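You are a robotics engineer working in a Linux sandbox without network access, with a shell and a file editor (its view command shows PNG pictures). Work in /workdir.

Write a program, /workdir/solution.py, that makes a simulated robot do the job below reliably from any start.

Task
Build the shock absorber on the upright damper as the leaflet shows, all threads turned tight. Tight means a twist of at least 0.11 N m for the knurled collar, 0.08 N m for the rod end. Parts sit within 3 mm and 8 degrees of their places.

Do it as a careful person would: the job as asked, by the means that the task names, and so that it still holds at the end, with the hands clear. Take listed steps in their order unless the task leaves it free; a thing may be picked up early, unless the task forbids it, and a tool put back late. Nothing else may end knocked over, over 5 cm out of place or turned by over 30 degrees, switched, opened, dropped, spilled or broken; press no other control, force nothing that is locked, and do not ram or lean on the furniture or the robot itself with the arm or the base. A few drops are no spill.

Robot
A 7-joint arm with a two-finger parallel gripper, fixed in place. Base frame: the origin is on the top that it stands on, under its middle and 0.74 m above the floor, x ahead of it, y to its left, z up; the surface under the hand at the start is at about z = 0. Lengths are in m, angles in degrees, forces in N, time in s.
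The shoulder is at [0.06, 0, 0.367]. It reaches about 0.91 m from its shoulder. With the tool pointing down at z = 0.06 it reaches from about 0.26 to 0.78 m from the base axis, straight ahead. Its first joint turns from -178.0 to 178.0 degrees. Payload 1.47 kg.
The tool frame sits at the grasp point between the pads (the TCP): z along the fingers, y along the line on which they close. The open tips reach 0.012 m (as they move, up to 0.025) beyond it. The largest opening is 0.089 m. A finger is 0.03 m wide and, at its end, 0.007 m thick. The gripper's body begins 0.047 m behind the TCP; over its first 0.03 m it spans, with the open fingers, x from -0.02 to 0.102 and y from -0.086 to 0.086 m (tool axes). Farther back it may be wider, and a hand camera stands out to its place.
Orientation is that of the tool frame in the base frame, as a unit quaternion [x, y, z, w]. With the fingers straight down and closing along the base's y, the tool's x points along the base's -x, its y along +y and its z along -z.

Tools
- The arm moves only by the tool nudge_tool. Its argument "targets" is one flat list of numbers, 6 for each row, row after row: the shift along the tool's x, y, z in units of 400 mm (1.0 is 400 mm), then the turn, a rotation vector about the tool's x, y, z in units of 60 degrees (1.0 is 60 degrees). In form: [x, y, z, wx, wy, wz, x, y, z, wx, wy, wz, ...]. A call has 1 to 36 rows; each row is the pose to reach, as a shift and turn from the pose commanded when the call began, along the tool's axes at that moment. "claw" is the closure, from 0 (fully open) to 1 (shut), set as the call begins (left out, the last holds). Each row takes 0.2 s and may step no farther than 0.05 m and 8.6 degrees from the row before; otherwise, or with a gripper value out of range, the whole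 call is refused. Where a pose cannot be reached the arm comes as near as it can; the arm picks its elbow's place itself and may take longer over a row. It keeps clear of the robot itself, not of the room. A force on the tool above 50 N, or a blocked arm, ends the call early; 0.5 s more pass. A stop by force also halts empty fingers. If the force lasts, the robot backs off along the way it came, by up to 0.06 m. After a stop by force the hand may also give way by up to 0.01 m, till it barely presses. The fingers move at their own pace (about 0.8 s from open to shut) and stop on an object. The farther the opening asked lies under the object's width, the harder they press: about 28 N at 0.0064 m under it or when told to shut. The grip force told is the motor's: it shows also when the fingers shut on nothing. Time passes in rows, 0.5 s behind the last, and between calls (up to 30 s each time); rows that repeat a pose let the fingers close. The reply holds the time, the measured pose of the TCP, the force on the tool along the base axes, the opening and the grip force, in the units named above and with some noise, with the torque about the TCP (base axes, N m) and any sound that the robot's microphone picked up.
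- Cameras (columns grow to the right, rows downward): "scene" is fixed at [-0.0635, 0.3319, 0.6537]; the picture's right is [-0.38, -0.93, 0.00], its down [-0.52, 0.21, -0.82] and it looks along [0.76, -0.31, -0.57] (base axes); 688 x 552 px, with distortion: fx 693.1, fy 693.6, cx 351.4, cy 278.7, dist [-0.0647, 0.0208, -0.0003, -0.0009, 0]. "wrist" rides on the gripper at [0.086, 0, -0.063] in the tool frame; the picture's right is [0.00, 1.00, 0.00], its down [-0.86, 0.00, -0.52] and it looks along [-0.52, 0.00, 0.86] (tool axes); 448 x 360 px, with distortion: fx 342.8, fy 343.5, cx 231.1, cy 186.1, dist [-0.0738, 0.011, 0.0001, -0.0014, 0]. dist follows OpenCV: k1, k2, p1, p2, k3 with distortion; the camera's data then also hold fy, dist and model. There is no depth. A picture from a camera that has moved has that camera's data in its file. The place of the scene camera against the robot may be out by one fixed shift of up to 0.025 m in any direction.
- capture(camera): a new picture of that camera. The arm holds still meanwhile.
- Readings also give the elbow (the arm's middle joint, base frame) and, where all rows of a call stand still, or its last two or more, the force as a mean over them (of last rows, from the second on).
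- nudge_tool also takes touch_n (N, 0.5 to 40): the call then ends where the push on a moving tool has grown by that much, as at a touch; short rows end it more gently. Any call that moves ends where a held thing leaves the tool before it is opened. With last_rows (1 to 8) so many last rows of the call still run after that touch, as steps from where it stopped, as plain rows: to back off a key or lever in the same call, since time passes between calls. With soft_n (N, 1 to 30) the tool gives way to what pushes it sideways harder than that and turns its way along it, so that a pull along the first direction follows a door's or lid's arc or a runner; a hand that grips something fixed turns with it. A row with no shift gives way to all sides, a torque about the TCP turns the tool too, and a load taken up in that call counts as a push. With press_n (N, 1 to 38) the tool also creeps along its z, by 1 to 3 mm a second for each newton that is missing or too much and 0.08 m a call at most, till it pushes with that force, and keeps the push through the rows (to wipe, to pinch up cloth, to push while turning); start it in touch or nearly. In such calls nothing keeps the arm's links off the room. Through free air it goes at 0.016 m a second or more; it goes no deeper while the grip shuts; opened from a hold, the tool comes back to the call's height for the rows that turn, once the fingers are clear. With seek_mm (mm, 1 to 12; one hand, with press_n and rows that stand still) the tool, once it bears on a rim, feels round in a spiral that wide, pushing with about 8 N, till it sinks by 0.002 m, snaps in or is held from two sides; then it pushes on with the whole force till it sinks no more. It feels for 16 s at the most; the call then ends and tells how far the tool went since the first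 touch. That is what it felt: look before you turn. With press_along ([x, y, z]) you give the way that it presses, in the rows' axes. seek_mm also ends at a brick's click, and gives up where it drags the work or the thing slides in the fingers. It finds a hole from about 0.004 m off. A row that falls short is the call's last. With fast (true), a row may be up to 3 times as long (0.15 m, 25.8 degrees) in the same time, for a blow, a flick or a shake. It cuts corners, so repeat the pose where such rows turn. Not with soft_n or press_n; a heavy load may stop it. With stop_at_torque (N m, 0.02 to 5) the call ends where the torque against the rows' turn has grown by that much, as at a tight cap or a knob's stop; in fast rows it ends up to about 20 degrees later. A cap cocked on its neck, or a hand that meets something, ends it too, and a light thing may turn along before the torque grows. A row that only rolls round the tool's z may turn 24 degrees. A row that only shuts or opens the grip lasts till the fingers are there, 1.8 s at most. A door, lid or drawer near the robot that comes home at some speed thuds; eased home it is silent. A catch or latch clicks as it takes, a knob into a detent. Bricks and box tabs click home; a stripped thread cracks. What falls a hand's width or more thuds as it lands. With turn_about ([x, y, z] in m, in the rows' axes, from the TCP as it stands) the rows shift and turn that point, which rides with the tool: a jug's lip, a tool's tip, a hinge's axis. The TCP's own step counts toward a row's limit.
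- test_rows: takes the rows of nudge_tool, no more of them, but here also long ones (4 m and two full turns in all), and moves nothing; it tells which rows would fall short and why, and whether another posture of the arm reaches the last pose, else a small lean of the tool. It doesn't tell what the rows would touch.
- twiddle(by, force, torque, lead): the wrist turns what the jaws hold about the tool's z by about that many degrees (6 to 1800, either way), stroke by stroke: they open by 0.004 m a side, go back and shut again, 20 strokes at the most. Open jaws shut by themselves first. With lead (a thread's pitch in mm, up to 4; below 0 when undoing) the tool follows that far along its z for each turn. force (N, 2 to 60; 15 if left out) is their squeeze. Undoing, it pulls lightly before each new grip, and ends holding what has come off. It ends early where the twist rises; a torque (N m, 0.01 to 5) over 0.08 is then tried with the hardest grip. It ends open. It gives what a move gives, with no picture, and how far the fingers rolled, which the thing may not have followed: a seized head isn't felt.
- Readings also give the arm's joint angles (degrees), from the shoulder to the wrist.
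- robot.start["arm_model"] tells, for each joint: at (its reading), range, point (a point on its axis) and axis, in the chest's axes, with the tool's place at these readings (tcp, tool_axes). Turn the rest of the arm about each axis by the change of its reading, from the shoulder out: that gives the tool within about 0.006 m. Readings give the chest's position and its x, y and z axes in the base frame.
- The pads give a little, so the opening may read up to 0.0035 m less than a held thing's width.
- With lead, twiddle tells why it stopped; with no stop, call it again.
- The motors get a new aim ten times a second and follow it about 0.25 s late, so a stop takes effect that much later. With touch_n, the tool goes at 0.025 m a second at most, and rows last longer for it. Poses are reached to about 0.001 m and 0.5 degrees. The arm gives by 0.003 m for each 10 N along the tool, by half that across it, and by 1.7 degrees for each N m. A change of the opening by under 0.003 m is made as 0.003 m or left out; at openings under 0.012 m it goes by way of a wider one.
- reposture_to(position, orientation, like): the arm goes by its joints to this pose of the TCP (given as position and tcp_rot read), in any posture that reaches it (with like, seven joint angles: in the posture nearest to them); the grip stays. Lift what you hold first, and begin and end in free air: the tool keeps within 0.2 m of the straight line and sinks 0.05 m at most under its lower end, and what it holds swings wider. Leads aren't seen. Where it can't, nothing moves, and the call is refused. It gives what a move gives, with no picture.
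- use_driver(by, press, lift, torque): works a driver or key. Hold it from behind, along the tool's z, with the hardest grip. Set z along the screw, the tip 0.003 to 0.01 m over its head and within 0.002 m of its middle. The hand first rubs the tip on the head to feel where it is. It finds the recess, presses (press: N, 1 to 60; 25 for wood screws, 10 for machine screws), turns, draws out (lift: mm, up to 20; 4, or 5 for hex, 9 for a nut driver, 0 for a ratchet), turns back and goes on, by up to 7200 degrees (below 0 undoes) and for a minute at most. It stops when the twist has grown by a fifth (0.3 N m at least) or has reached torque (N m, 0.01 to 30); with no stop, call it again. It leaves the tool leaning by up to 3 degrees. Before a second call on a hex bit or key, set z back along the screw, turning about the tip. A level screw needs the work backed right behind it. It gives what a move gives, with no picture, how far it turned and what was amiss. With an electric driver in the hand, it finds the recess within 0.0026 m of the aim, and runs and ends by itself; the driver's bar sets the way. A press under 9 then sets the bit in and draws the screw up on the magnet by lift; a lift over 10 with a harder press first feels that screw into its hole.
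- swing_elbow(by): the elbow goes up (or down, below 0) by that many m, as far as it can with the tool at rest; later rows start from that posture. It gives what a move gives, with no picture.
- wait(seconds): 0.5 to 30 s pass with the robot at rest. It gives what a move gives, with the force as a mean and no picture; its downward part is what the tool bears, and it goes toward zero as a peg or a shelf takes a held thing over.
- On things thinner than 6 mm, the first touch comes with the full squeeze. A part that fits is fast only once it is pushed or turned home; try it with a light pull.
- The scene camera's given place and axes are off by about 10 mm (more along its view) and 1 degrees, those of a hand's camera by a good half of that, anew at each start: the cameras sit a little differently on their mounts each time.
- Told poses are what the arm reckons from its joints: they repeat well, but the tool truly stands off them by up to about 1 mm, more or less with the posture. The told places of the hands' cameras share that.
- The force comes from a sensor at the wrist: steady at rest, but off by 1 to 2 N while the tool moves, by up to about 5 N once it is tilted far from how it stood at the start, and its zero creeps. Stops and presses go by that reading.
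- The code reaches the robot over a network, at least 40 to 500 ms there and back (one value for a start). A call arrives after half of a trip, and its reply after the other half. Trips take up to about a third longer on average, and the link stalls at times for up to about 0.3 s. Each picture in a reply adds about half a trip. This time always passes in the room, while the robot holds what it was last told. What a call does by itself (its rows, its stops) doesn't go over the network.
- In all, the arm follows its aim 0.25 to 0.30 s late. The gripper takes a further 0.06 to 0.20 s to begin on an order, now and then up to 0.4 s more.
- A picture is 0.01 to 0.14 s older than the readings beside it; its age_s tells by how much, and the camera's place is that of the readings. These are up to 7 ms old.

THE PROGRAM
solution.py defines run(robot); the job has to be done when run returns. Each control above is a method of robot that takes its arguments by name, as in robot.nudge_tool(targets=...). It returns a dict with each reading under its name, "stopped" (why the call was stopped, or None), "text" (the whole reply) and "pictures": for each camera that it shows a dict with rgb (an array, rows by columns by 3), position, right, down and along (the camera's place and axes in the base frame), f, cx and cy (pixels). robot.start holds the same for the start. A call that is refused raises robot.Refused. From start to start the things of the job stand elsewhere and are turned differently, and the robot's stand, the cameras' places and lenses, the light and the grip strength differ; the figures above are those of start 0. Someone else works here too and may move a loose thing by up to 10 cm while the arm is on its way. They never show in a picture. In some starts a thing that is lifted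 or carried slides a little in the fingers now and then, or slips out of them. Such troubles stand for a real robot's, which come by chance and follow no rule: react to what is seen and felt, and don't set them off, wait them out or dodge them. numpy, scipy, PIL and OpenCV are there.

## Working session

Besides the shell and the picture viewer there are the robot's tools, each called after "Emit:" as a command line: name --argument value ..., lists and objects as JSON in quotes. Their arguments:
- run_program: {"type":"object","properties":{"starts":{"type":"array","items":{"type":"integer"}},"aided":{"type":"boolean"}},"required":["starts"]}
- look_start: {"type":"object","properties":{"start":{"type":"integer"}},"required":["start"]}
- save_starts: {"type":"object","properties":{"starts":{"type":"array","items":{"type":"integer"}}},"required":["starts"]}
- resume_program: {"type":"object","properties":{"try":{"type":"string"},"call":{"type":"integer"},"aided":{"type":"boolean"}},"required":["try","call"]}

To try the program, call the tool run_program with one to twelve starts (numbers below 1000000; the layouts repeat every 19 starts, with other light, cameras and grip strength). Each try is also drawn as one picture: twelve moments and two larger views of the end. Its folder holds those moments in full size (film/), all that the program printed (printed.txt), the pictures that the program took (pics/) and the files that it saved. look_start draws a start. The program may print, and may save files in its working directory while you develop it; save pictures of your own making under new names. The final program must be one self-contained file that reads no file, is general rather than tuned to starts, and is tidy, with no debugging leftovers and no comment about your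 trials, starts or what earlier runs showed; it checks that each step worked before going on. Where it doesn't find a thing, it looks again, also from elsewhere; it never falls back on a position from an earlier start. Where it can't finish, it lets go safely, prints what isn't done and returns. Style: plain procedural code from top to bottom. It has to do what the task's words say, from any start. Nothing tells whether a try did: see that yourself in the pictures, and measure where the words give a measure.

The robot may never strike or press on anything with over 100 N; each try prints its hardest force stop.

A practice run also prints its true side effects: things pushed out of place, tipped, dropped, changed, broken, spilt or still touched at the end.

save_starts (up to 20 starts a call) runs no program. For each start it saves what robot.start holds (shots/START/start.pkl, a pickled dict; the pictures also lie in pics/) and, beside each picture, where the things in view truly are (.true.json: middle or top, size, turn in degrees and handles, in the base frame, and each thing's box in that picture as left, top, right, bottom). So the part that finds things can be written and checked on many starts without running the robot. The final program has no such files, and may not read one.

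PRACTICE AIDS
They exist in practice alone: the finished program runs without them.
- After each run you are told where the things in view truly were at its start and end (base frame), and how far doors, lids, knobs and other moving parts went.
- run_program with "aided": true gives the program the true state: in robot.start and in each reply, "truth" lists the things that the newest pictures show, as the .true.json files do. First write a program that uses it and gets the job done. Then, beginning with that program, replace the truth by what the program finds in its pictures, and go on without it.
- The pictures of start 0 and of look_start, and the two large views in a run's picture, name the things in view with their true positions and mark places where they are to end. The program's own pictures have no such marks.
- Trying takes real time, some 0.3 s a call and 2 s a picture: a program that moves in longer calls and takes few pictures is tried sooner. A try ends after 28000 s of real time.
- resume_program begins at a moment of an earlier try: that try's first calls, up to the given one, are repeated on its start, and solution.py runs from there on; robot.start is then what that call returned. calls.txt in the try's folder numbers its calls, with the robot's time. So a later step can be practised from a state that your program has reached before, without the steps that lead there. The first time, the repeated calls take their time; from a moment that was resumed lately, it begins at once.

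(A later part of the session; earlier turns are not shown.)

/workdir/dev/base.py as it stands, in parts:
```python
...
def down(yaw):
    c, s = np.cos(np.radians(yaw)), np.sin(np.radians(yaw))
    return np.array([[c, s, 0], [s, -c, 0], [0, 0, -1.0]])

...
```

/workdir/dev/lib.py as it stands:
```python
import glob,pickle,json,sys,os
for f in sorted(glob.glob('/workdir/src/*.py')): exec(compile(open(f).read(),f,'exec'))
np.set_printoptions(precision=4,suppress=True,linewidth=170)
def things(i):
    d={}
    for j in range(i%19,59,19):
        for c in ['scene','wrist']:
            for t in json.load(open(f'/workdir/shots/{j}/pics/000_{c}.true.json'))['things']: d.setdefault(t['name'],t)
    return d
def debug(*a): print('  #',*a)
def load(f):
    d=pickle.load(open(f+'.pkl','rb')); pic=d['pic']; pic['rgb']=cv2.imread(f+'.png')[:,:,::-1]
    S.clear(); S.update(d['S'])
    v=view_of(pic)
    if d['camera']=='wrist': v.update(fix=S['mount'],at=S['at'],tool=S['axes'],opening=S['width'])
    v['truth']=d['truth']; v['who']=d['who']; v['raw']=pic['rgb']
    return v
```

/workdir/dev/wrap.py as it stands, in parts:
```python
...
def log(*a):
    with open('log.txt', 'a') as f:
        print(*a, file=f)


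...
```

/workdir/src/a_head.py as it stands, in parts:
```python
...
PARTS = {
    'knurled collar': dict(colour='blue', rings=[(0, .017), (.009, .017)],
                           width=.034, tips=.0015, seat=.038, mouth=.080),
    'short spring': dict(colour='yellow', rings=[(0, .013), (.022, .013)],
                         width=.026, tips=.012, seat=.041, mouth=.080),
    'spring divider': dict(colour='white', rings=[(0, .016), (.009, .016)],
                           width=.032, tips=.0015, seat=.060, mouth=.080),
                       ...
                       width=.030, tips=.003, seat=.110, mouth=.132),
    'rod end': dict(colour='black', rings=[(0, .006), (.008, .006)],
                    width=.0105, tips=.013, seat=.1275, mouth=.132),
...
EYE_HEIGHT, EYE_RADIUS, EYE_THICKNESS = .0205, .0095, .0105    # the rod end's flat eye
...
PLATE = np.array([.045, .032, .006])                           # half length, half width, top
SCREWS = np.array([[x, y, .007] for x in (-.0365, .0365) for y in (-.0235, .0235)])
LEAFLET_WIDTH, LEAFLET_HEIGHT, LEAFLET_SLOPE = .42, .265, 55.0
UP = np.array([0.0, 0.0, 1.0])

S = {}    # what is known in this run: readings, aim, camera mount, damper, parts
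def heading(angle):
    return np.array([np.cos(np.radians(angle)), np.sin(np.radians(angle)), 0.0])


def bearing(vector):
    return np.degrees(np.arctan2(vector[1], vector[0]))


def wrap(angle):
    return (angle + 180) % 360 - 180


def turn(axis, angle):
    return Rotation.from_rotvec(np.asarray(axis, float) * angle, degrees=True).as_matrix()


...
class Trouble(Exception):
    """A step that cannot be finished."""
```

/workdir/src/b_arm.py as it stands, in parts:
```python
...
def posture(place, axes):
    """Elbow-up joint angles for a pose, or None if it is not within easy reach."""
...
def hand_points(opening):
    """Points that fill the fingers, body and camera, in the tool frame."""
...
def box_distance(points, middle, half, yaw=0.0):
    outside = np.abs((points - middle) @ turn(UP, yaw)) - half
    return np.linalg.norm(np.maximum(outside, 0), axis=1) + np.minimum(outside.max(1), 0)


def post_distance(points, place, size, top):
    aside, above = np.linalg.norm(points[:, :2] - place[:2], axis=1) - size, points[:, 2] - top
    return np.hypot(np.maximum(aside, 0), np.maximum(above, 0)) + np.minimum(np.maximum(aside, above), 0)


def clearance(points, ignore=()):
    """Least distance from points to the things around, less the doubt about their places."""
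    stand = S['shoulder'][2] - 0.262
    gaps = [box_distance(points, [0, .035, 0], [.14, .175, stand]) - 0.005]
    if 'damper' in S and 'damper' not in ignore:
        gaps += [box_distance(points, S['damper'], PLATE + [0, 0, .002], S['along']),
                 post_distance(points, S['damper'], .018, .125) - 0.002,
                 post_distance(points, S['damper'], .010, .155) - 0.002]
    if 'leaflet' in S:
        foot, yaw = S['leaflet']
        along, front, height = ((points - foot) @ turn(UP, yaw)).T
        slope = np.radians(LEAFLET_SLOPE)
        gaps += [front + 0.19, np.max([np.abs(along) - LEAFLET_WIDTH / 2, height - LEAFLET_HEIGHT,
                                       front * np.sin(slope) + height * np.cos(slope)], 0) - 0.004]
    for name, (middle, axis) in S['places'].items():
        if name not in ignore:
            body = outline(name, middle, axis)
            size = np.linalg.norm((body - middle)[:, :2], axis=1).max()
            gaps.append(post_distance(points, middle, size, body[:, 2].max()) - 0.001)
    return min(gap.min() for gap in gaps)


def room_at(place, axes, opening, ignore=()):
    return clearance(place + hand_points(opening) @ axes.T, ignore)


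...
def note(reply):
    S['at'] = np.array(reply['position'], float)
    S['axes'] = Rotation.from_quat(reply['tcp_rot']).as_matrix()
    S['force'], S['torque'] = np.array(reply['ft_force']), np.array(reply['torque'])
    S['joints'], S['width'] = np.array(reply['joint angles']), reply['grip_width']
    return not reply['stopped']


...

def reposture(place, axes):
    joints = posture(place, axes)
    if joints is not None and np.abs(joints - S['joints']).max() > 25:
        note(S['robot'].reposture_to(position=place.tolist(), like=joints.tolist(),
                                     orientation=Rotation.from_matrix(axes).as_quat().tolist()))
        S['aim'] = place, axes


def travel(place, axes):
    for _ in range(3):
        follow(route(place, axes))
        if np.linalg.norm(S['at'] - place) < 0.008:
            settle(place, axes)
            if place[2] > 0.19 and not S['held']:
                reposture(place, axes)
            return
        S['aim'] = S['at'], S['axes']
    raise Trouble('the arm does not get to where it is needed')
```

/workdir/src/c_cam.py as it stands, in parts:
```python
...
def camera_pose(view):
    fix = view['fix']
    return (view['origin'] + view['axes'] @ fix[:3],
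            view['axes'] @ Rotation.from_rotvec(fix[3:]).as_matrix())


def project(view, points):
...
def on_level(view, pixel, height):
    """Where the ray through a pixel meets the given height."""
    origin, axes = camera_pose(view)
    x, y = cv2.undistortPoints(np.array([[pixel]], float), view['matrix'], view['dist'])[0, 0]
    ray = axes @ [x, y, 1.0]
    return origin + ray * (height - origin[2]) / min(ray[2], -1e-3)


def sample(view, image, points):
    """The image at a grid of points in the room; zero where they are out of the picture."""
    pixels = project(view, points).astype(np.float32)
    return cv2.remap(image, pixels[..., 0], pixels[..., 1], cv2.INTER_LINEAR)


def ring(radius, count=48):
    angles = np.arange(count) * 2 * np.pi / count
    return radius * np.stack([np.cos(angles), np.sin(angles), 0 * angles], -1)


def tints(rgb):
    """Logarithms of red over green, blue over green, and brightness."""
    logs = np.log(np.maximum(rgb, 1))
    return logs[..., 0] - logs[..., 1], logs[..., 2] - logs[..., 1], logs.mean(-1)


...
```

```bash
cd /workdir && python - <<'E'
s=open('src/b_arm.py').read()
old=s[s.index("def reposture"):s.index("def travel")]
new='''def mend_posture():
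    """Brings the elbow back over the arm's plane if it has wandered off."""
    place, axes = S['aim']
    joints = posture(place, axes)
    if joints is not None and np.abs(joints - S['joints']).max() > 35:
        try:
            note(S['robot'].reposture_to(position=place.tolist(), like=joints.tolist(),
                                         orientation=Rotation.from_matrix(axes).as_quat().tolist()))
        except S['robot'].Refused:
            pass


'''
s=s.replace(old,new).replace("reposture(place, axes)\n","mend_posture()\n")
s=s.replace("""    for name, (middle, axis) in S['places'].items():
        if name not in ignore:
            body = outline(name, middle, axis)""","""    for name, (middle, axes) in S['places'].items():
        if name not in ignore:
            body = outline(name, middle, axes)""")
open('src/b_arm.py','w').write(s)
E
cat > dev/t.py <<'E'
exec(open('dev/lib.py').read())
import collections
rows=collections.defaultdict(list); tiles=collections.defaultdict(list)
for d in sorted(glob.glob('runs/01[89]_*')):
    best={}
    for f in sorted(glob.glob(d+'/*.pkl'))[11:]:
        v=load(f[:-4])
        if v['who']!='look': continue
        for n,t in v['truth'].items():
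            if n not in PARTS: continue
            c=np.array(t['centre']); px=project(v,c); dist=np.linalg.norm(c-v['origin'])
            if not(40<px[0]<408 and 40<px[1]<250): continue
            k=(n,dist>0.3)
            sc=abs(px[0]-224)+abs(px[1]-150)
            if k not in best or sc<best[k][0]:
                h=int(0.03*343/dist)
                best[k]=(sc,cv2.resize(cv2.getRectSubPix(np.ascontiguousarray(v['raw']),(2*h,2*h),tuple(map(float,px))),(64,64),interpolation=cv2.INTER_AREA))
    for n in PARTS:
        for far in (False,True):
            tiles[d].append(best.get((n,far),(0,np.zeros((64,64,3),np.uint8)))[1])
cv2.imwrite('w/a.png',np.hstack([np.vstack(t) for t in tiles.values()])[:,:,::-1])
print([d[10:] for d in tiles])
E
python dev/t.py
```

```text
['tart0', 'tart12', 'tart24', 'tart7', 'tart1', 'tart10', 'tart11', 'tart13', 'tart14', 'tart16', 'tart2', 'tart3', 'tart4', 'tart6', 'tart8', 'tart9']
```

View /workdir/w/a.png

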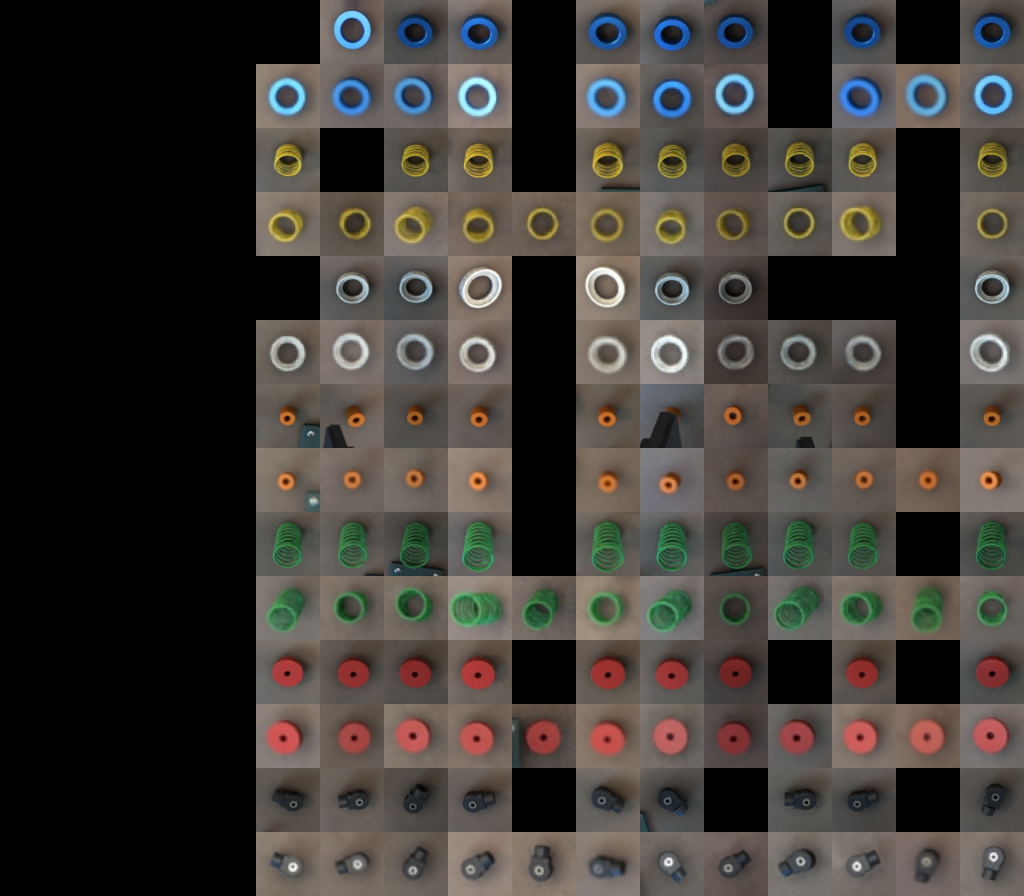

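```bash
cd /workdir && python - <<'E'
s=open('src/b_arm.py').read()
old=s[s.index("def clearance"):s.index("def room_at")]
new='''def fixture_gaps(points, damper=True):
    """Distance of each point from the robot's stand, the damper and the leaflet."""
    gaps = [box_distance(points, [0, .035, 0], [.14, .175, S['shoulder'][2] - 0.262]) - 0.005]
    if 'damper' in S and damper:
        gaps += [box_distance(points, S['damper'], PLATE, S['along']) - 0.001,
                 post_distance(points, S['damper'], .018, .125),
                 post_distance(points, S['damper'], .010, .155)]
    if 'leaflet' in S:
        foot, yaw = S['leaflet']
        along, front, height = ((points - foot) @ turn(UP, yaw)).T
        slope = np.radians(LEAFLET_SLOPE)
        gaps += [front + LEAFLET_DEPTH,
                 np.max([np.abs(along) - LEAFLET_WIDTH / 2, height - LEAFLET_HEIGHT,
                         front * np.sin(slope) + height * np.cos(slope)], 0) - 0.004]
    return np.min(gaps, 0)


def clearance(points, ignore=()):
    """Least distance from points to the fixtures and to the parts that lie about."""
    gaps = [fixture_gaps(points, 'damper' not in ignore)]
    for name, (middle, axes) in S['places'].items():
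        if name not in ignore:
            body = outline(name, middle, axes)
            size = np.linalg.norm((body - middle)[:, :2], axis=1).max()
            gaps.append(post_distance(points, middle, size, body[:, 2].max()) - 0.001)
    return np.min(gaps)


'''
s=s.replace(old,new)
open('src/b_arm.py','w').write(s)
s=open('src/a_head.py').read()
s=s.replace("LEAFLET_WIDTH, LEAFLET_HEIGHT, LEAFLET_SLOPE = .42, .265, 55.0","LEAFLET_WIDTH, LEAFLET_DEPTH, LEAFLET_HEIGHT, LEAFLET_SLOPE = .42, .193, .265, 55.0")
open('src/a_head.py','w').write(s)
E
cat >> src/d_find.py <<'E'


def find_leaflet(views):
    """The middle of the leaflet's foot and its heading, with its front to the left of that."""
    along, back = np.meshgrid(np.arange(-.45, .45, .002), np.arange(.036, .24, .001))
    best = None
    for yaw in (S['along'], S['along'] + 180):
        grid = S['damper'] + along[..., None] * heading(yaw) + back[..., None] * heading(yaw - 90)
        edge = []
        for view in views:
            red, blue, light = tints(view['rgb'])
            paper = (blue - red > -0.06) & (light > np.percentile(light, 99) - 0.4)
            paper = cv2.morphologyEx(paper.astype(np.uint8), cv2.MORPH_CLOSE, np.ones((5, 5)))
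            _, labels, stats, _ = cv2.connectedComponentsWithStats(paper)
            sheet = np.isin(labels, 1 + np.flatnonzero(stats[1:, cv2.CC_STAT_AREA] > 3000))
            seen = sample(view, (1 + sheet).astype(np.float32), grid)
            first = np.argmax(seen > 1.5, 0)
            edge += [(along[0, k], back[row, 0]) for k, row in enumerate(first)
                     if row > 3 and seen[row - 3, k] == 1]
        edge = np.array(edge).reshape(-1, 2)
        for slant in np.arange(-15, 15, 0.5) if len(edge) else ():
            u, v = (np.c_[edge, 0 * edge[:, 0]] @ turn(UP, slant)).T[:2]
            counts = np.convolve(np.histogram(v, np.arange(-.1, .4, .001))[0], np.ones(4), 'same')
            depth = np.argmax(counts) * .001 - .1
            if best is None or counts.max() > best[0]:
                best = counts.max(), yaw - slant, depth, u[np.abs(v - depth) < 0.003]
    if best is None or np.ptp(best[3]) < LEAFLET_WIDTH / 2:
        raise Trouble('the leaflet was not found')
    _, yaw, depth, spread = best
    middles = np.arange(-.3, .3, .002)
    covered = np.array([np.sum(np.abs(spread - middle) < LEAFLET_WIDTH / 2 + .002) for middle in middles])
    middle = np.median(middles[covered >= covered.max() - 1])
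    return S['damper'] + middle * heading(yaw) + depth * heading(yaw - 90), yaw
E
cat > src/e_parts.py <<'E'


# ---------------------------------------------------------------- finding the parts

def length(name):
    return EYE_HEIGHT + EYE_RADIUS if name == 'rod end' else PARTS[name]['rings'][-1][0]


def outline(name, middle, axes):
    """Points on a part's edges. Its z runs from its lower end up, its y through the rod end's eye."""
    points = [ring(size) + height * UP for height, size in PARTS[name]['rings']]
    if name == 'rod end':
        points += [ring(EYE_RADIUS)[:, [0, 2, 1]] + [0, side * EYE_THICKNESS / 2, EYE_HEIGHT] for side in (-1, 1)]
    return middle + (np.vstack(points) - length(name) / 2 * UP) @ axes.T


def open_ground(view):
    """The pixels in which neither a fixture nor a finger hides the table."""
    rows, columns = view['rgb'].shape[:2]
    pixels = np.stack(np.meshgrid(np.arange(1.5, columns, 4), np.arange(1.5, rows, 4)), -1)
    origin, axes = camera_pose(view)
    rays = cv2.undistortPoints(pixels.reshape(-1, 1, 2), view['matrix'], view['dist'])[:, 0]
    rays = np.c_[rays, np.ones(len(rays))] @ axes.T
    rays /= np.maximum(-rays[:, 2:], 0.05)
    gaps = np.min([fixture_gaps(origin + rays * (origin[2] - height))
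                   for height in np.arange(0.002, min(origin[2], LEAFLET_HEIGHT), 0.012)], 0)
    free = (cv2.resize(gaps.reshape(pixels.shape[:2]), (columns, rows)) > 0.001).astype(np.uint8)
    points = hand_points(view['opening'])
    for side in (-1, 1):
        finger = points[(points[:, 1] * side > 0) & (points[:, 2] > -0.031)]
        hull = cv2.convexHull(project(view, view['at'] + finger @ view['tool'].T).astype(np.int32))
        cv2.fillConvexPoly(free, hull, 0)
    return cv2.erode(free, np.ones((5, 5)), borderType=cv2.BORDER_CONSTANT, borderValue=0) > 0


def contrasts(view, free):
    """The tints of each pixel less those of the table around it."""
    span = 0.075 * view['matrix'][0, 0] / view['origin'][2]
    shrink = 15 / span
    small = cv2.resize(view['rgb'], None, fx=shrink, fy=shrink, interpolation=cv2.INTER_AREA)
    hidden = cv2.resize((~free).astype(np.float32), small.shape[1::-1], interpolation=cv2.INTER_AREA) > 0.1
    small = cv2.inpaint(np.clip(small, 0, 255).astype(np.uint8), hidden.astype(np.uint8), 3, cv2.INPAINT_NS)
    table = cv2.resize(cv2.medianBlur(small, 15).astype(np.float32), free.shape[::-1])
    return [own - around for own, around in zip(tints(view['rgb']), tints(table))]
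E
cat > dev/t.py <<'E'
exec(open('dev/lib.py').read())
import collections,time
st=collections.defaultdict(list); LF={}; ims=[]
for d in sorted(glob.glob('runs/01[89]_*')):
    vs=[load(f[:-4]) for f in sorted(glob.glob(d+'/*.pkl'))]
    vs=[v for v in vs if v['who'].startswith('look<_run') or v['who']=='look']
    S.pop('leaflet',None)
    foot,yaw=find_leaflet(vs[:3])
    L=[v['truth']['leaflet'] for v in vs if 'leaflet' in v['truth']][0]
    tf=np.array(L['centre'])*[1,1,0]+0.0965*heading(L['yaw']-90)
    print(d[5:],np.round((foot-tf)@turn(UP,yaw)*1000)[:2],'%.1f'%wrap(yaw-L['yaw']-180),end=' | ')
    S['leaflet']=LF[d]=foot,yaw
    for k,v in enumerate(vs):
        free=open_ground(v); c=np.stack(contrasts(v,free),-1)
        if d.endswith(('t12','t7')) and k in(1,2,3,6):
            ims.append(np.hstack([v['raw'][:,:,::-1]*(0.4+0.6*free[...,None]),np.clip(128+c*110,0,255)*free[...,None]]))
        for n,t in v['truth'].items():
            if n not in PARTS: continue
            px=project(v,outline(n,np.array(t['centre']),np.eye(3)) if n!='rod end' else np.array(t['centre'])+ring(.008)).astype(np.int32)
            m=cv2.fillConvexPoly(np.zeros(free.shape,np.uint8),cv2.convexHull(px),1)>0
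            if m.sum()<30 or free[m].mean()<1 or px.min()<0 or px[:,0].max()>447 or px[:,1].max()>359: continue
            x=c[m]; mag=np.linalg.norm(x[:,:2],axis=1) if n not in('spring divider','rod end') else x[:,2]*(1 if n!='rod end' else -1)
            st[n].append(np.median(x[mag>np.percentile(mag,60)],0))
pickle.dump(LF,open('w/lf.pkl','wb'))
print()
for n,x in st.items():
    x=np.array(x); h=np.degrees(np.arctan2(x[:,1],x[:,0]))%360; m=np.hypot(x[:,0],x[:,1])
    print(n,len(x),'hue',np.percentile(h,[0,5,50,95,100]).round(),'mag',np.percentile(m,[0,5,50,100]).round(2),'light',np.percentile(x[:,2],[0,5,50,95,100]).round(2))
cv2.imwrite('w/a.png',cv2.resize(np.vstack([np.hstack(ims[i:i+2]) for i in range(0,8,2)]),None,fx=.7,fy=.7,interpolation=cv2.INTER_AREA))
E
time python dev/t.py
```

```text
018_start0 [-5. -3.] 0.7 | 018_start12 [-2. -1.] 0.2 | 018_start24 [-4. -4.] 0.2 | 018_start7 [-2. -3.] -0.5 | 019_start1 [-2. -2.] -0.0 | 019_start10 [-2. -4.] -0.5 | 019_start11 [20. -4.] 0.4 | 019_start13 [-1. -1.] -0.0 | 019_start14 [-0. -2.] -0.0 | 019_start16 [35. -4.] 0.0 | 019_start2 [26. -2.] 0.1 | 019_start3 [ 2. -1.] 0.2 | 019_start4 [32. -2.] -0.5 | 019_start6 [-1. -2.] 0.5 | 019_start8 [13. -2.] -0.6 | 019_start9 [-2. -3.] -0.1 | 
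short spring 49 hue [266. 270. 273. 275. 275.] mag [0.46 0.49 0.79 1.02] light [-0.25 -0.23 -0.07  0.1   0.11]
spring cup 52 hue [ 1.  2.  4.  9. 13.] mag [0.39 0.51 0.77 0.96] light [-0.52 -0.2  -0.05  0.13  0.18]
knurled collar 49 hue [145. 147. 150. 158. 164.] mag [0.35 0.55 0.98 1.31] light [-0.57 -0.3   0.05  0.45  0.66]
spring divider 44 hue [134. 141. 158. 212. 219.] mag [0.04 0.06 0.1  0.16] light [0.29 0.37 0.51 0.6  0.63]
bump stop 59 hue [298. 301. 304. 308. 311.] mag [0.58 0.67 0.86 1.12] light [-1.04 -0.88 -0.45  0.03  0.1 ]
long spring 44 hue [205. 207. 209. 212. 212.] mag [0.65 0.66 0.85 0.99] light [-0.63 -0.61 -0.39 -0.27 -0.2 ]
rod end 56 hue [126. 132. 140. 157. 251.] mag [0.04 0.06 0.14 0.26] light [-1.34 -1.17 -0.64 -0.16 -0.04][ WARN:0@13.153] global loadsave.cpp:1063 imwrite_ Unsupported depth image for selected encoder is fallbacked to CV_8U.

real	0m13.395s
user	0m13.295s
sys	0m0.356s
```

View /workdir/w/a.png

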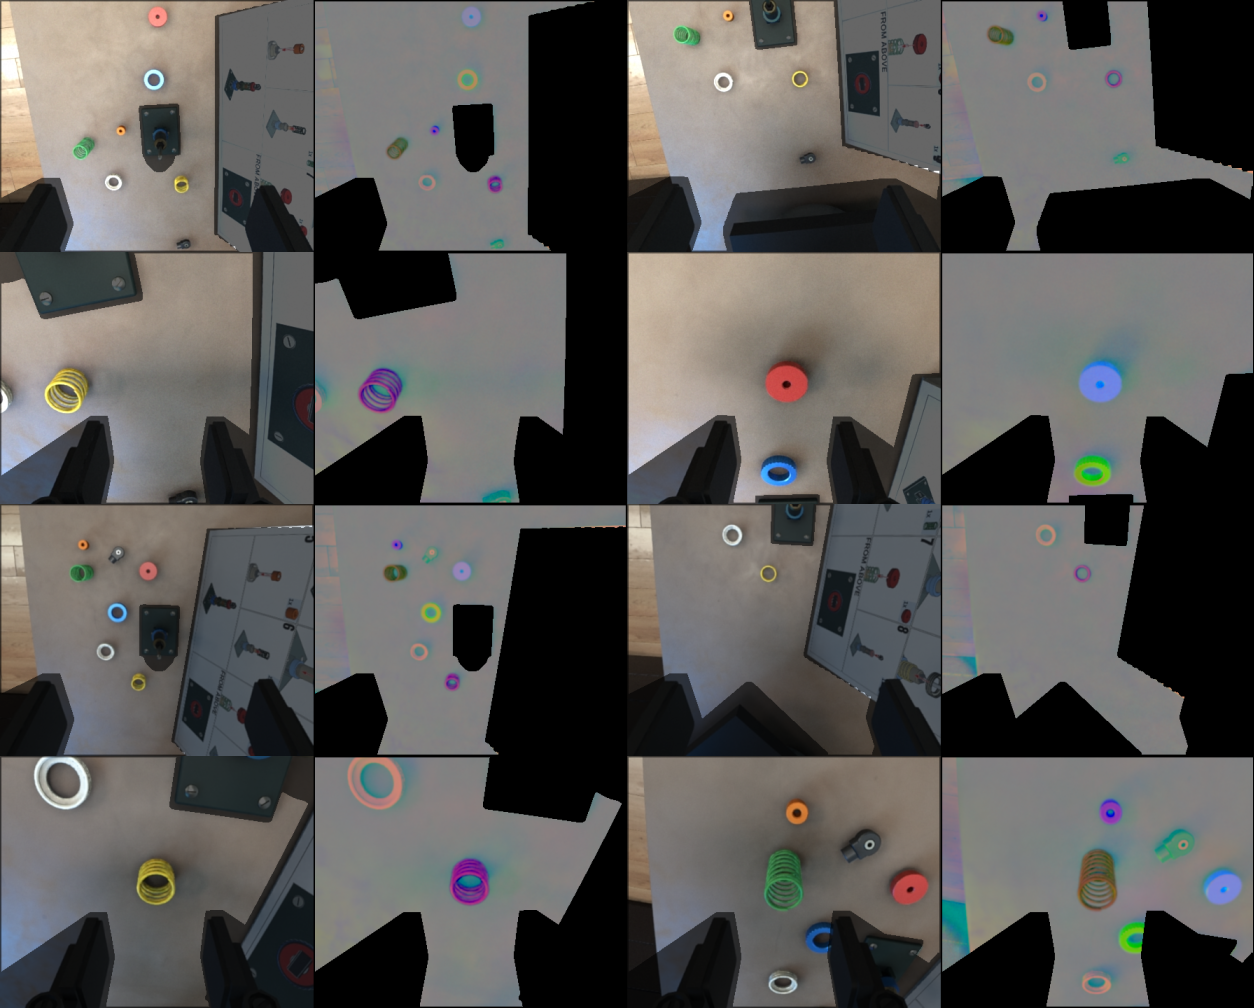

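```bash
cd /workdir && python - <<'E'
s=open('src/d_find.py').read()
old=s[s.index("def find_leaflet"):]
new='''def find_leaflet(views):
    """The middle of the leaflet's foot and its heading, with its front to the left of that."""
    kinds = []    # per view: 1 for the paper, -1 for the brown table, 0 for the rest
    for view in views:
        red, blue, light = tints(view['rgb'])
        paper = (blue - red > -0.06) & (light > np.percentile(light, 99) - 0.5)
        paper = cv2.morphologyEx(paper.astype(np.uint8), cv2.MORPH_CLOSE, np.ones((5, 5)))
        _, labels, stats, _ = cv2.connectedComponentsWithStats(paper)
        sheet = np.isin(labels, 1 + np.flatnonzero(stats[1:, cv2.CC_STAT_AREA] > 3000))
        kinds.append(np.where(sheet, 1, np.where(red - blue > 0.06, -1, 0)).astype(np.float32))
    along, back = np.meshgrid(np.arange(-.46, .46, .002), np.arange(.02, .24, .001))
    span, best = int(LEAFLET_WIDTH / .002), (0, None, None)
    for yaw in np.add.outer([0, 180], S['along'] + np.arange(-12, 12.1, 0.5)).ravel():
        grid = S['damper'] + along[..., None] * heading(yaw) + back[..., None] * heading(yaw - 90)
        seen = np.clip(sum(sample(view, kind, grid) for view, kind in zip(views, kinds)), -1, 1)
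        seen = cv2.blur(seen, (1, 5))
        step = np.roll(seen, -3, 0) - np.maximum(np.roll(seen, 3, 0), -0.5)
        score = cv2.blur(step, (span, 1), borderType=cv2.BORDER_CONSTANT)[6:-6]
        row, column = np.unravel_index(np.argmax(score), score.shape)
        if score[row, column] > best[0]:
            best = score[row, column], grid[row + 6, column], yaw
    debug('leaflet', best)
    if best[0] < 0.5:
        raise Trouble('the leaflet was not found')
    return best[1:]
'''
s=s.replace(old,new)
open('src/d_find.py','w').write(s)
s=open('src/a_head.py').read()
for c,h in dict(blue=150,yellow=272,orange=304,green=209,red=5).items(): s=s.replace("colour='%s'"%c,"hue=%d"%h)
s=s.replace("colour='white'","hue='white'").replace("colour='black'","hue='black'")
open('src/a_head.py','w').write(s)
E
cat >> src/e_parts.py <<'E'


def likeness(name, red, blue, light):
    """How strongly each pixel shows the part's colour."""
    hue, strength = PARTS[name]['hue'], np.hypot(red, blue)
    if hue == 'white':
        return 1.3 * light * (strength < 0.3)
    if hue == 'black':
        return (0.6 * -light + 0.5 * np.clip(blue - red, -0.4, 0.3)) * (strength < 0.42)
    off = np.abs(wrap(np.degrees(np.arctan2(blue, red)) - hue))
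    return strength * (off < (15 if 250 < hue < 330 else 25))


def resting(name, lean, place, yaw):
    """A part's pose on the table, its top leaning towards yaw: 0 upright, 90 lying, 180 upside down."""
    axes = turn(UP, yaw) @ turn([0, 1, 0], lean) @ turn(UP, 90)
    return np.r_[place[:2], -outline(name, np.zeros(3), axes)[:, 2].min()], axes


def silhouette(strength, blob, free):
    """How far a blob extends in each of a ring of directions, and where that is its own edge."""
    x, y, width, height = cv2.boundingRect(cv2.dilate(blob.astype(np.uint8), np.ones((7, 7))))
    near = cv2.dilate(blob.astype(np.uint8), np.ones((3, 3)))
    fine = cv2.resize((strength * near)[y:y + height, x:x + width], None, fx=3, fy=3)
    rows, columns = np.nonzero(fine > 0.42 * np.percentile(strength[blob], 75))
    pixels = np.c_[columns - 1, rows - 1] / 3 + [x, y]
    extents = pixels @ DIRECTIONS.T
    outer = np.clip(np.rint(pixels[extents.argmax(0)]).astype(int), 0, np.array(free.shape[::-1]) - 1)
    inside = cv2.erode(free.astype(np.uint8), np.ones((5, 5)))
    return extents.max(0), inside[outer[:, 1], outer[:, 0]] > 0


def fit_outline(view, name, pose_of, guess, extents, own):
    """Fits pose_of(values) to a silhouette; gives the values and the misfit in m."""
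    scale = np.linalg.norm(pose_of(guess)[0] - view['origin']) / view['matrix'][0, 0] * 1000

    def misses(values):
        model = (project(view, outline(name, *pose_of(values[1:]))) @ DIRECTIONS.T).max(0)
        return np.r_[((model - extents) * scale + values[0])[own], 3 * values[0]]

    fit = least_squares(misses, np.r_[0, guess], loss='soft_l1', f_scale=0.5, x_scale='jac', max_nfev=15)
    return fit.x[1:], np.sqrt(np.mean(fit.fun ** 2)) / 1000


def spot_part(view, name, free, colours):
    """The best match for a loose part in a view: (misfit, pose), or None."""
    strength = likeness(name, *colours).astype(np.float32) * free
    joined = cv2.morphologyEx((strength > 0.2).astype(np.uint8), cv2.MORPH_CLOSE, np.ones((7, 7)))
    count, labels, stats, middles = cv2.connectedComponentsWithStats(joined)
    across = max(length(name), PARTS[name]['width'])
    best = None
    for k in range(1, count):
        place = on_level(view, middles[k], length(name) / 2 if name != 'rod end' else 0.006)
        size = stats[k, 2:4].max() * np.linalg.norm(place - view['origin']) / view['matrix'][0, 0]
        blob = (labels == k) & (strength > 0.2)
        if not 0.4 * across < size < 2.2 * across or np.percentile(strength[blob], 75) < 0.3:
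            continue
        extents, own = silhouette(strength, blob, free)
        if own.mean() < 0.6:
            continue
        lying = 94 if name == 'rod end' else 90
        for lean, yaw in [(0, 0), (0, 90)][:1 + (name == 'rod end')] + [(lying, 0), (lying, 90), (lying, 180), (lying, 270)]:
            values, misfit = fit_outline(view, name, lambda v: resting(name, lean, v, v[2]),
                                         np.r_[place[:2], yaw], extents, own)
            if best is None or misfit < best[0]:
                best = misfit, resting(name, lean, values, values[2]), own.mean()
    return best
E
sed -i 's/^UP = np.array(\[0.0, 0.0, 1.0\])/&\nDIRECTIONS = np.array([[np.cos(a), np.sin(a)] for a in np.radians(np.arange(0, 360, 10))])/' src/a_head.py
cat > dev/t.py <<'E'
exec(open('dev/lib.py').read())
debug=lambda *a:None
import collections,time
res=[]; LF={}
for d in sorted(glob.glob('runs/01[89]_*')):
    fs=sorted(glob.glob(d+'/*.pkl'))
    vs=[dict(load(f[:-4]),f=f) for f in fs]
    vs=[v for v in vs if v['who'].startswith('look<_run') or v['who']=='look']
    S.pop('leaflet',None)
    foot,yaw=find_leaflet(vs[:3])
    L=[v['truth']['leaflet'] for v in vs if 'leaflet' in v['truth']][0]
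    tf=np.array(L['centre'])*[1,1,0]+0.0965*heading(L['yaw']-90)
    print(d[14:],np.round((foot-tf)@turn(UP,yaw)*1000)[:2],'%.1f'%wrap(yaw-L['yaw']-180),end=' | ')
    S['leaflet']=LF[d]=foot,yaw
    T={}
    for v in vs[::-1]: T.update(v['truth'])
    for k,v in enumerate(vs):
        T.update(v['truth'])
        free=open_ground(v); c=contrasts(v,free)
        for n in PARTS:
            b=spot_part(v,n,free,c); t=np.array(T[n]['centre']); px=project(v,t)
            vis=0<px[0]<447 and 0<px[1]<359 and cv2.erode(free.astype(np.uint8),np.ones((21,21)))[int(px[1]),int(px[0])]
            res.append(dict(f=v['f'],n=n,b=b,t=T[n],vis=vis,dist=np.linalg.norm(t-v['origin']),tool=v['tool'],px=px))
pickle.dump(res,open('w/res.pkl','wb')); pickle.dump(LF,open('w/lf.pkl','wb'))
E
cat > dev/rep.py <<'E'
exec(open('dev/lib.py').read())
res=pickle.load(open('w/res.pkl','rb'))
print()
for n in PARTS:
    R=[r for r in res if r['n']==n]
    for r in R:
        if r['b']: r['e']=r['tool'].T@((r['b'][1][0]-r['t']['centre'])*[1,1,0])*1000; r['up']=r['b'][1][1][2,2]>0.9
    for lab,sel in(('hover',lambda r:r['dist']<0.21 and abs(r['px'][0]-230)<60 and r['px'][1]>100),('far',lambda r:r['dist']>0.3)):
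        G=[r for r in R if sel(r) and r['b'] and np.linalg.norm(r['e'])<15]
        e=np.array([r['e'][:2] for r in G]); m=np.array([r['b'][0] for r in G])*1000
        print(n,lab,len(G),'mean',e.mean(0).round(1),'sd',e.std(0).round(1),'max',np.abs(e).max(0).round(1),'misfit',np.percentile(m,[50,90,100]).round(2),'wrongpose',sum(r['up']==(n=='rod end') for r in G),
          'yawerr %s'%np.percentile([abs(wrap(bearing(-r['b'][1][1][:,2])-r['t']['yaw']-90)) for r in G],[50,90,100]).round() if n=='rod end' else '')
    print('   missed',[r['f'][14:-4] for r in R if r['vis'] and not r['b']],' false',[(r['f'][14:-4],round(r['b'][0]*1000,1)) for r in R if r['b'] and np.linalg.norm(r['e'])>=15 and r['b'][0]<.0025][:12])
E
time python dev/t.py; python dev/rep.py
```

```text
0 [ 0. -2.] 0.2 | 12 [-3. -1.] 0.2 | 24 [-3. -3.] 0.2 | 7 [ 3. -1.] -0.5 | 1 [ 1. -2.] -0.5 | 10 [-1. -3.] -0.5 | 11 [ 2. -3.] 0.4 | 13 [-2. -1.] -0.0 | 14 [ 1. -1.] -0.5 | 16 [ 1. -3.] 0.0 | 2 [ 1. -1.] 0.1 | 3 [-1. -1.] 0.2 | 4 [ 4. -1.] -0.5 | 6 [-1. -1.] -0.0 | 8 [ 1. -1.] -0.6 | 9 [-4. -2.] -0.1 | 
knurled collar hover 11 mean [-0.7 -0.5] sd [0.7 0.6] max [2.5 1.6] misfit [0.25 0.27 0.31] wrongpose 0 
knurled collar far 33 mean [-1.  -0.9] sd [2.  1.3] max [7.2 3.4] misfit [0.42 0.55 0.79] wrongpose 1 
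   missed ['3/017']  false [('1/015', np.float64(2.3))]
short spring hover 13 mean [-0.  -0.2] sd [0.7 0.6] max [1.6 1.4] misfit [0.29 0.34 0.35] wrongpose 0 
short spring far 30 mean [-0.4 -0.4] sd [1.2 1.1] max [2.5 2.6] misfit [0.4  0.59 0.71] wrongpose 0 
   missed ['7/019']  false []
spring divider hover 9 mean [-1.4 -0.5] sd [0.9 0.7] max [3.5 2.2] misfit [0.59 0.8  0.82] wrongpose 0 
spring divider far 32 mean [-0.6 -1. ] sd [2.4 1.3] max [4.8 3.1] misfit [0.53 0.78 1.  ] wrongpose 6 
   missed []  false []
bump stop hover 11 mean [-0.3 -0.7] sd [0.7 0.6] max [1.8 1.7] misfit [0.1  0.21 0.27] wrongpose 0 
bump stop far 32 mean [-0.8 -0.9] sd [1.3 1. ] max [3.8 2.7] misfit [0.32 0.57 1.  ] wrongpose 0 
   missed []  false [('0/014', np.float64(2.3)), ('11/014', np.float64(2.1)), ('13/014', np.float64(2.5)), ('2/014', np.float64(2.4)), ('3/014', np.float64(2.2)), ('6/014', np.float64(2.5))]
long spring hover 16 mean [-0.  -0.4] sd [0.8 0.7] max [1.7 1.2] misfit [0.26 0.3  0.41] wrongpose 0 
long spring far 34 mean [-0.8 -1. ] sd [1.2 1. ] max [3.6 3.4] misfit [0.35 0.5  0.52] wrongpose 0 
   missed ['7/019', '10/017', '13/018']  false []
spring cup hover 13 mean [ 0.2 -0.3] sd [0.6 0.9] max [1.2 1.8] misfit [0.14 0.17 0.18] wrongpose 0 
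spring cup far 29 mean [-0.3 -0.7] sd [0.9 1.2] max [2.  2.5] misfit [0.29 0.41 0.49] wrongpose 0 
   missed ['0/019', '11/014']  false []
rod end hover 12 mean [1.  1.9] sd [0.8 1.2] max [2.5 3.5] misfit [1.01 1.09 1.11] wrongpose 0 yawerr [  8. 162. 164.]
rod end far 32 mean [-0.6  0.4] sd [1.2 1.3] max [3.6 4.7] misfit [0.55 0.89 2.21] wrongpose 1 yawerr [  2.   6. 172.]
   missed []  false [('0/011', np.float64(1.6)), ('0/014', np.float64(1.5)), ('0/015', np.float64(0.9)), ('0/017', np.float64(1.1)), ('0/018', np.float64(1.7)), ('0/019', np.float64(2.4)), ('12/011', np.float64(2.0)), ('12/014', np.float64(1.8)), ('12/015', np.float64(1.3)), ('12/016', np.float64(1.8)), ('12/017', np.float64(1.3)), ('12/018', np.float64(2.4))]
real	1m49.198s
user	2m11.482s
sys	0m1.782s
```

```bash
cd /workdir && cat > dev/show.py <<'E'
exec(open('dev/lib.py').read())
res=pickle.load(open('w/res.pkl','rb')); LF=pickle.load(open('w/lf.pkl','rb'))
rows=[]
for n in sys.argv[1:]:
    R=[r for r in res if r['n']==n and r['dist']<0.21 and abs(r['px'][0]-230)<60 and r['px'][1]>100 and r['b']][:7]
    a=[];b=[]
    for r in R:
        v=load(r['f'][:-4]); S['leaflet']=LF[os.path.dirname(r['f'])]
        free=open_ground(v); c=contrasts(v,free); L=likeness(n,*c)
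        x,y=r['px'].astype(int)-45
        im=cv2.resize(np.clip(v['raw'][y:y+90,x:x+90,::-1]*1.6,0,255).astype(np.uint8),None,fx=2.5,fy=2.5,interpolation=cv2.INTER_CUBIC)
        l=cv2.resize(np.clip(L[y:y+90,x:x+90]*300,0,255).astype(np.uint8),None,fx=2.5,fy=2.5)[...,None].repeat(3,2)
        sp=spot_part(v,n,free,c)
        h=cv2.convexHull((((project(v,outline(n,*sp[1]))-[x,y])+.5)*2.5).astype(np.int32))
        cv2.polylines(l,[h],True,(0,0,255),1)
        a.append(im); b.append(l)
    rows+=[np.hstack(a),np.hstack(b)]
cv2.imwrite('w/a.png',np.vstack(rows))
E
python dev/show.py 'rod end' 'spring divider'
```

```text
(no output)
```

View /workdir/w/a.png

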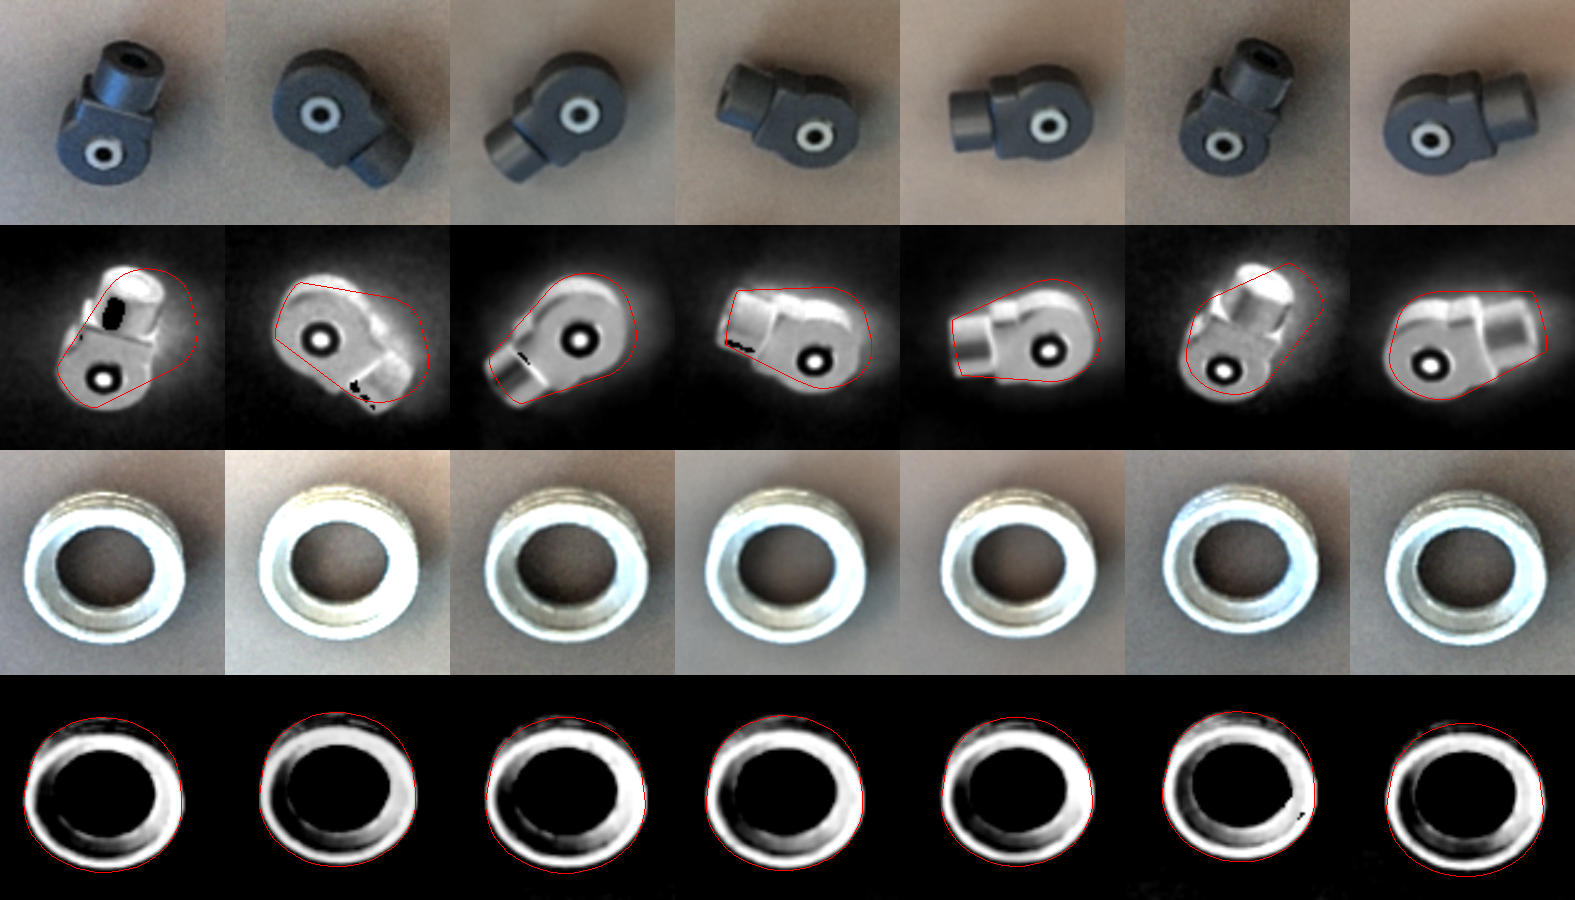

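```bash
cd /workdir && python - <<'E'
s=open('src/e_parts.py').read()
old=s[s.index("def silhouette"):s.index("def fit_outline")]
new='''def silhouette(view, name, strength, blob, free):
    """How far a blob extends in each of a ring of directions, and where that is its own edge."""
    plain = PARTS[name]['hue'] in ('white', 'black')
    grow = int(0.006 * view['matrix'][0, 0] / view['origin'][2]) | 1 if plain else 3
    near = cv2.fillConvexPoly(np.zeros(blob.shape, np.uint8), cv2.convexHull(np.argwhere(blob)[:, ::-1]), 1)
    near = cv2.dilate(near, cv2.getStructuringElement(cv2.MORPH_ELLIPSE, (grow, grow))) * free
    if plain:    # shadows blur the tints of these, but only their own edges are sharp
        logs = cv2.GaussianBlur(np.log(view['rgb']), (0, 0), 0.7) * 1000
        slopes = [cv2.Sobel(logs, cv2.CV_32F, *way, scale=1 / 8).astype(np.int16) for way in ((1, 0), (0, 1))]
        pixels = np.argwhere(cv2.Canny(*slopes, 45, 90, L2gradient=True) * near)[:, ::-1]
    else:
        x, y, width, height = cv2.boundingRect(near)
        fine = cv2.resize((strength * near)[y:y + height, x:x + width], None, fx=3, fy=3)
        pixels = (np.argwhere(fine > 0.42 * np.percentile(strength[blob], 75))[:, ::-1] - 1) / 3 + [x, y]
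    if len(pixels) < 12:
        return None, np.zeros(len(DIRECTIONS), bool)
    extents = pixels @ DIRECTIONS.T
    outer = np.rint(pixels[extents.argmax(0)]).astype(int)
    return extents.max(0), cv2.erode(free.astype(np.uint8), np.ones((5, 5)))[outer[:, 1], outer[:, 0]] > 0


'''
s=s.replace(old,new)
old=s[s.index("def spot_part"):]
new='''def spot_part(view, name, free, colours):
    """The best match for a loose part in a view: (misfit, pose, share of its outline seen), or None."""
    strength = likeness(name, *colours).astype(np.float32) * free
    joined = cv2.morphologyEx((strength > 0.2).astype(np.uint8), cv2.MORPH_CLOSE, np.ones((7, 7)))
    count, labels, stats, middles = cv2.connectedComponentsWithStats(joined)
    across = max(length(name), PARTS[name]['width'])
    stances = [(0, 0), (90, 0), (90, 60), (90, 120)]
    if name == 'rod end':
        stances = [(0, 0), (0, 90), (94, 0), (94, 90), (94, 180), (94, 270)]
    best = None
    for k in range(1, count):
        place = on_level(view, middles[k], length(name) / 2 if name != 'rod end' else 0.006)
        pixel = np.linalg.norm(place - view['origin']) / view['matrix'][0, 0]
        blob = (labels == k) & (strength > 0.2)
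        if not 0.4 * across < stats[k, 2:4].max() * pixel < 2.2 * across or np.percentile(strength[blob], 75) < 0.3:
            continue
        extents, own = silhouette(view, name, strength, blob, free)
        for lean, yaw in stances if own.mean() > 0.6 else ():
            values, misfit = fit_outline(view, name, lambda v: resting(name, lean, v, v[2]),
                                         np.r_[place[:2], yaw], extents, own)
            misfit += 0.3 * pixel * (lean == 90) + 0.001 * (1 - own.mean())
            if misfit < 0.0012 + 0.7 * pixel and (best is None or misfit < best[0]):
                best = misfit, resting(name, lean, values, values[2]), own.mean()
    return best


def spot_parts(view, names):
    """The matches of the named parts in a view; the coloured ones come first and hide what is behind."""
    free = open_ground(view)
    colours, found = contrasts(view, free), {}
    for name in sorted(names, key=lambda name: {'white': 1, 'black': 2}.get(PARTS[name]['hue'], 0)):
        if PARTS[name]['hue'] in ('white', 'black'):
            vivid = cv2.morphologyEx((np.hypot(*colours[:2]) > 0.5).astype(np.uint8), cv2.MORPH_OPEN, np.ones((2, 2)))
            for other, match in found.items():
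                hull = cv2.convexHull(project(view, outline(other, *match[1])).astype(np.int32))
                free = free & (cv2.dilate(cv2.fillConvexPoly(0 * vivid, hull, 1), np.ones((7, 7))) == 0)
        match = spot_part(view, name, free, colours)
        if match:
            found[name] = match
    return found
'''
s=s.replace(old,new)
open('src/e_parts.py','w').write(s)
s=open('dev/t.py').read()
s=s.replace("free=open_ground(v); c=contrasts(v,free)","free=open_ground(v); found=spot_parts(v,PARTS)").replace("b=spot_part(v,n,free,c)","b=found.get(n)")
s=s.replace("    foot,yaw=find_leaflet(vs[:3])","    foot,yaw=pickle.load(open('w/lf.pkl','rb'))[d]").replace("    print(d[14:]","    0 and print(d[14:]")
open('dev/t.py','w').write(s)
E
sed -i 's/round(r\[.b.\]\[0\]\*1000,1))/float(round(r["b"][0]*1000,1)))/; s/<.0025\]/<.005]/' dev/rep.py
time OMP_NUM_THREADS=1 python dev/t.py; python dev/rep.py
```

```text
knurled collar hover 11 mean [-0.7 -0.5] sd [0.7 0.6] max [2.5 1.6] misfit [0.25 0.27 0.31] wrongpose 0 
knurled collar far 33 mean [-1.3 -1. ] sd [1.5 1.2] max [4.1 3.4] misfit [0.43 0.56 0.89] wrongpose 0 
   missed ['3/017']  false []
short spring hover 13 mean [-0.  -0.2] sd [0.7 0.6] max [1.6 1.4] misfit [0.3  0.35 0.5 ] wrongpose 0 
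short spring far 30 mean [-0.4 -0.4] sd [1.2 1.1] max [2.5 2.6] misfit [0.4  0.59 0.71] wrongpose 0 
   missed ['7/019']  false []
spring divider hover 9 mean [-0.5 -0.2] sd [0.7 0.7] max [1.8 1.7] misfit [0.21 0.35 0.78] wrongpose 0 
spring divider far 32 mean [-2.2 -1.4] sd [2.  1.1] max [6.1 3.1] misfit [0.63 0.94 1.19] wrongpose 0 
   missed []  false []
bump stop hover 11 mean [-0.3 -0.7] sd [0.7 0.6] max [1.8 1.7] misfit [0.1  0.21 0.66] wrongpose 0 
bump stop far 32 mean [-0.8 -0.9] sd [1.3 1. ] max [3.8 2.7] misfit [0.34 0.6  1.  ] wrongpose 0 
   missed []  false []
long spring hover 16 mean [-0.  -0.4] sd [0.8 0.7] max [1.7 1.2] misfit [0.27 0.44 0.58] wrongpose 0 
long spring far 34 mean [-0.8 -1. ] sd [1.2 1. ] max [3.6 3.4] misfit [0.35 0.59 0.87] wrongpose 0 
   missed ['7/019', '10/017', '13/018']  false []
spring cup hover 13 mean [ 0.2 -0.3] sd [0.6 0.9] max [1.2 1.8] misfit [0.14 0.17 0.18] wrongpose 0 
spring cup far 29 mean [-0.3 -0.7] sd [0.9 1.2] max [2.  2.5] misfit [0.29 0.49 0.58] wrongpose 0 
   missed ['0/019', '11/014']  false []
rod end hover 12 mean [0.2 0.3] sd [0.8 1.1] max [1.4 2.2] misfit [0.45 0.87 0.99] wrongpose 0 yawerr [  2.   8. 174.]
rod end far 32 mean [-1.2 -0.8] sd [1.6 1.4] max [4.8 4.5] misfit [0.49 0.82 1.36] wrongpose 2 yawerr [ 1.  3. 39.]
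   missed []  false [('24/018', 1.4), ('7/019', 1.0), ('10/015', 1.6)]
real	0m53.197s
user	0m53.375s
sys	0m0.692s
```

```bash
cd /workdir && cat > dev/bad.py <<'E'
exec(open('dev/lib.py').read())
res=pickle.load(open('w/res.pkl','rb')); LF=pickle.load(open('w/lf.pkl','rb'))
T=[]
for r in res:
    n=r['n']; b=r['b']; bad=r['vis'] and not b
    if b:
        e=np.linalg.norm((b[1][0]-r['t']['centre'])[:2])
        bad=e>0.007 or (b[1][1][2,2]>.9)==(n=='rod end') or (n=='rod end' and abs(wrap(bearing(-b[1][1][:,2])-r['t']['yaw']-90))>7)
    if not bad: continue
    v=load(r['f'][:-4]); c=project(v,b[1][0]) if b else r['px']
    im=cv2.resize(cv2.getRectSubPix(np.ascontiguousarray(v['raw'][:,:,::-1]),(90,90),tuple(map(float,c))),None,fx=1.7,fy=1.7,interpolation=cv2.INTER_CUBIC)
    if b: cv2.polylines(im,[cv2.convexHull(((project(v,outline(n,*b[1]))-c+45)*1.7).astype(np.int32))],True,(0,0,255),1)
    cv2.putText(im,r['f'][14:-4]+' '+n[:8],(1,10),0,.4,(0,255,255))
    if b: cv2.putText(im,'%.1f own%.1f e%.0f'%(b[0]*1000,b[2],e*1000),(1,148),0,.4,(0,255,255))
    T.append(im)
print(len(T),len([r for r in res if r['b']]))
T=T[:40]
while len(T)%10: T.append(T[0]*0)
cv2.imwrite('w/a.png',np.vstack([np.hstack(T[i:i+10]) for i in range(0,len(T),10)]))
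E
python dev/bad.py
```

```text
16 393
```

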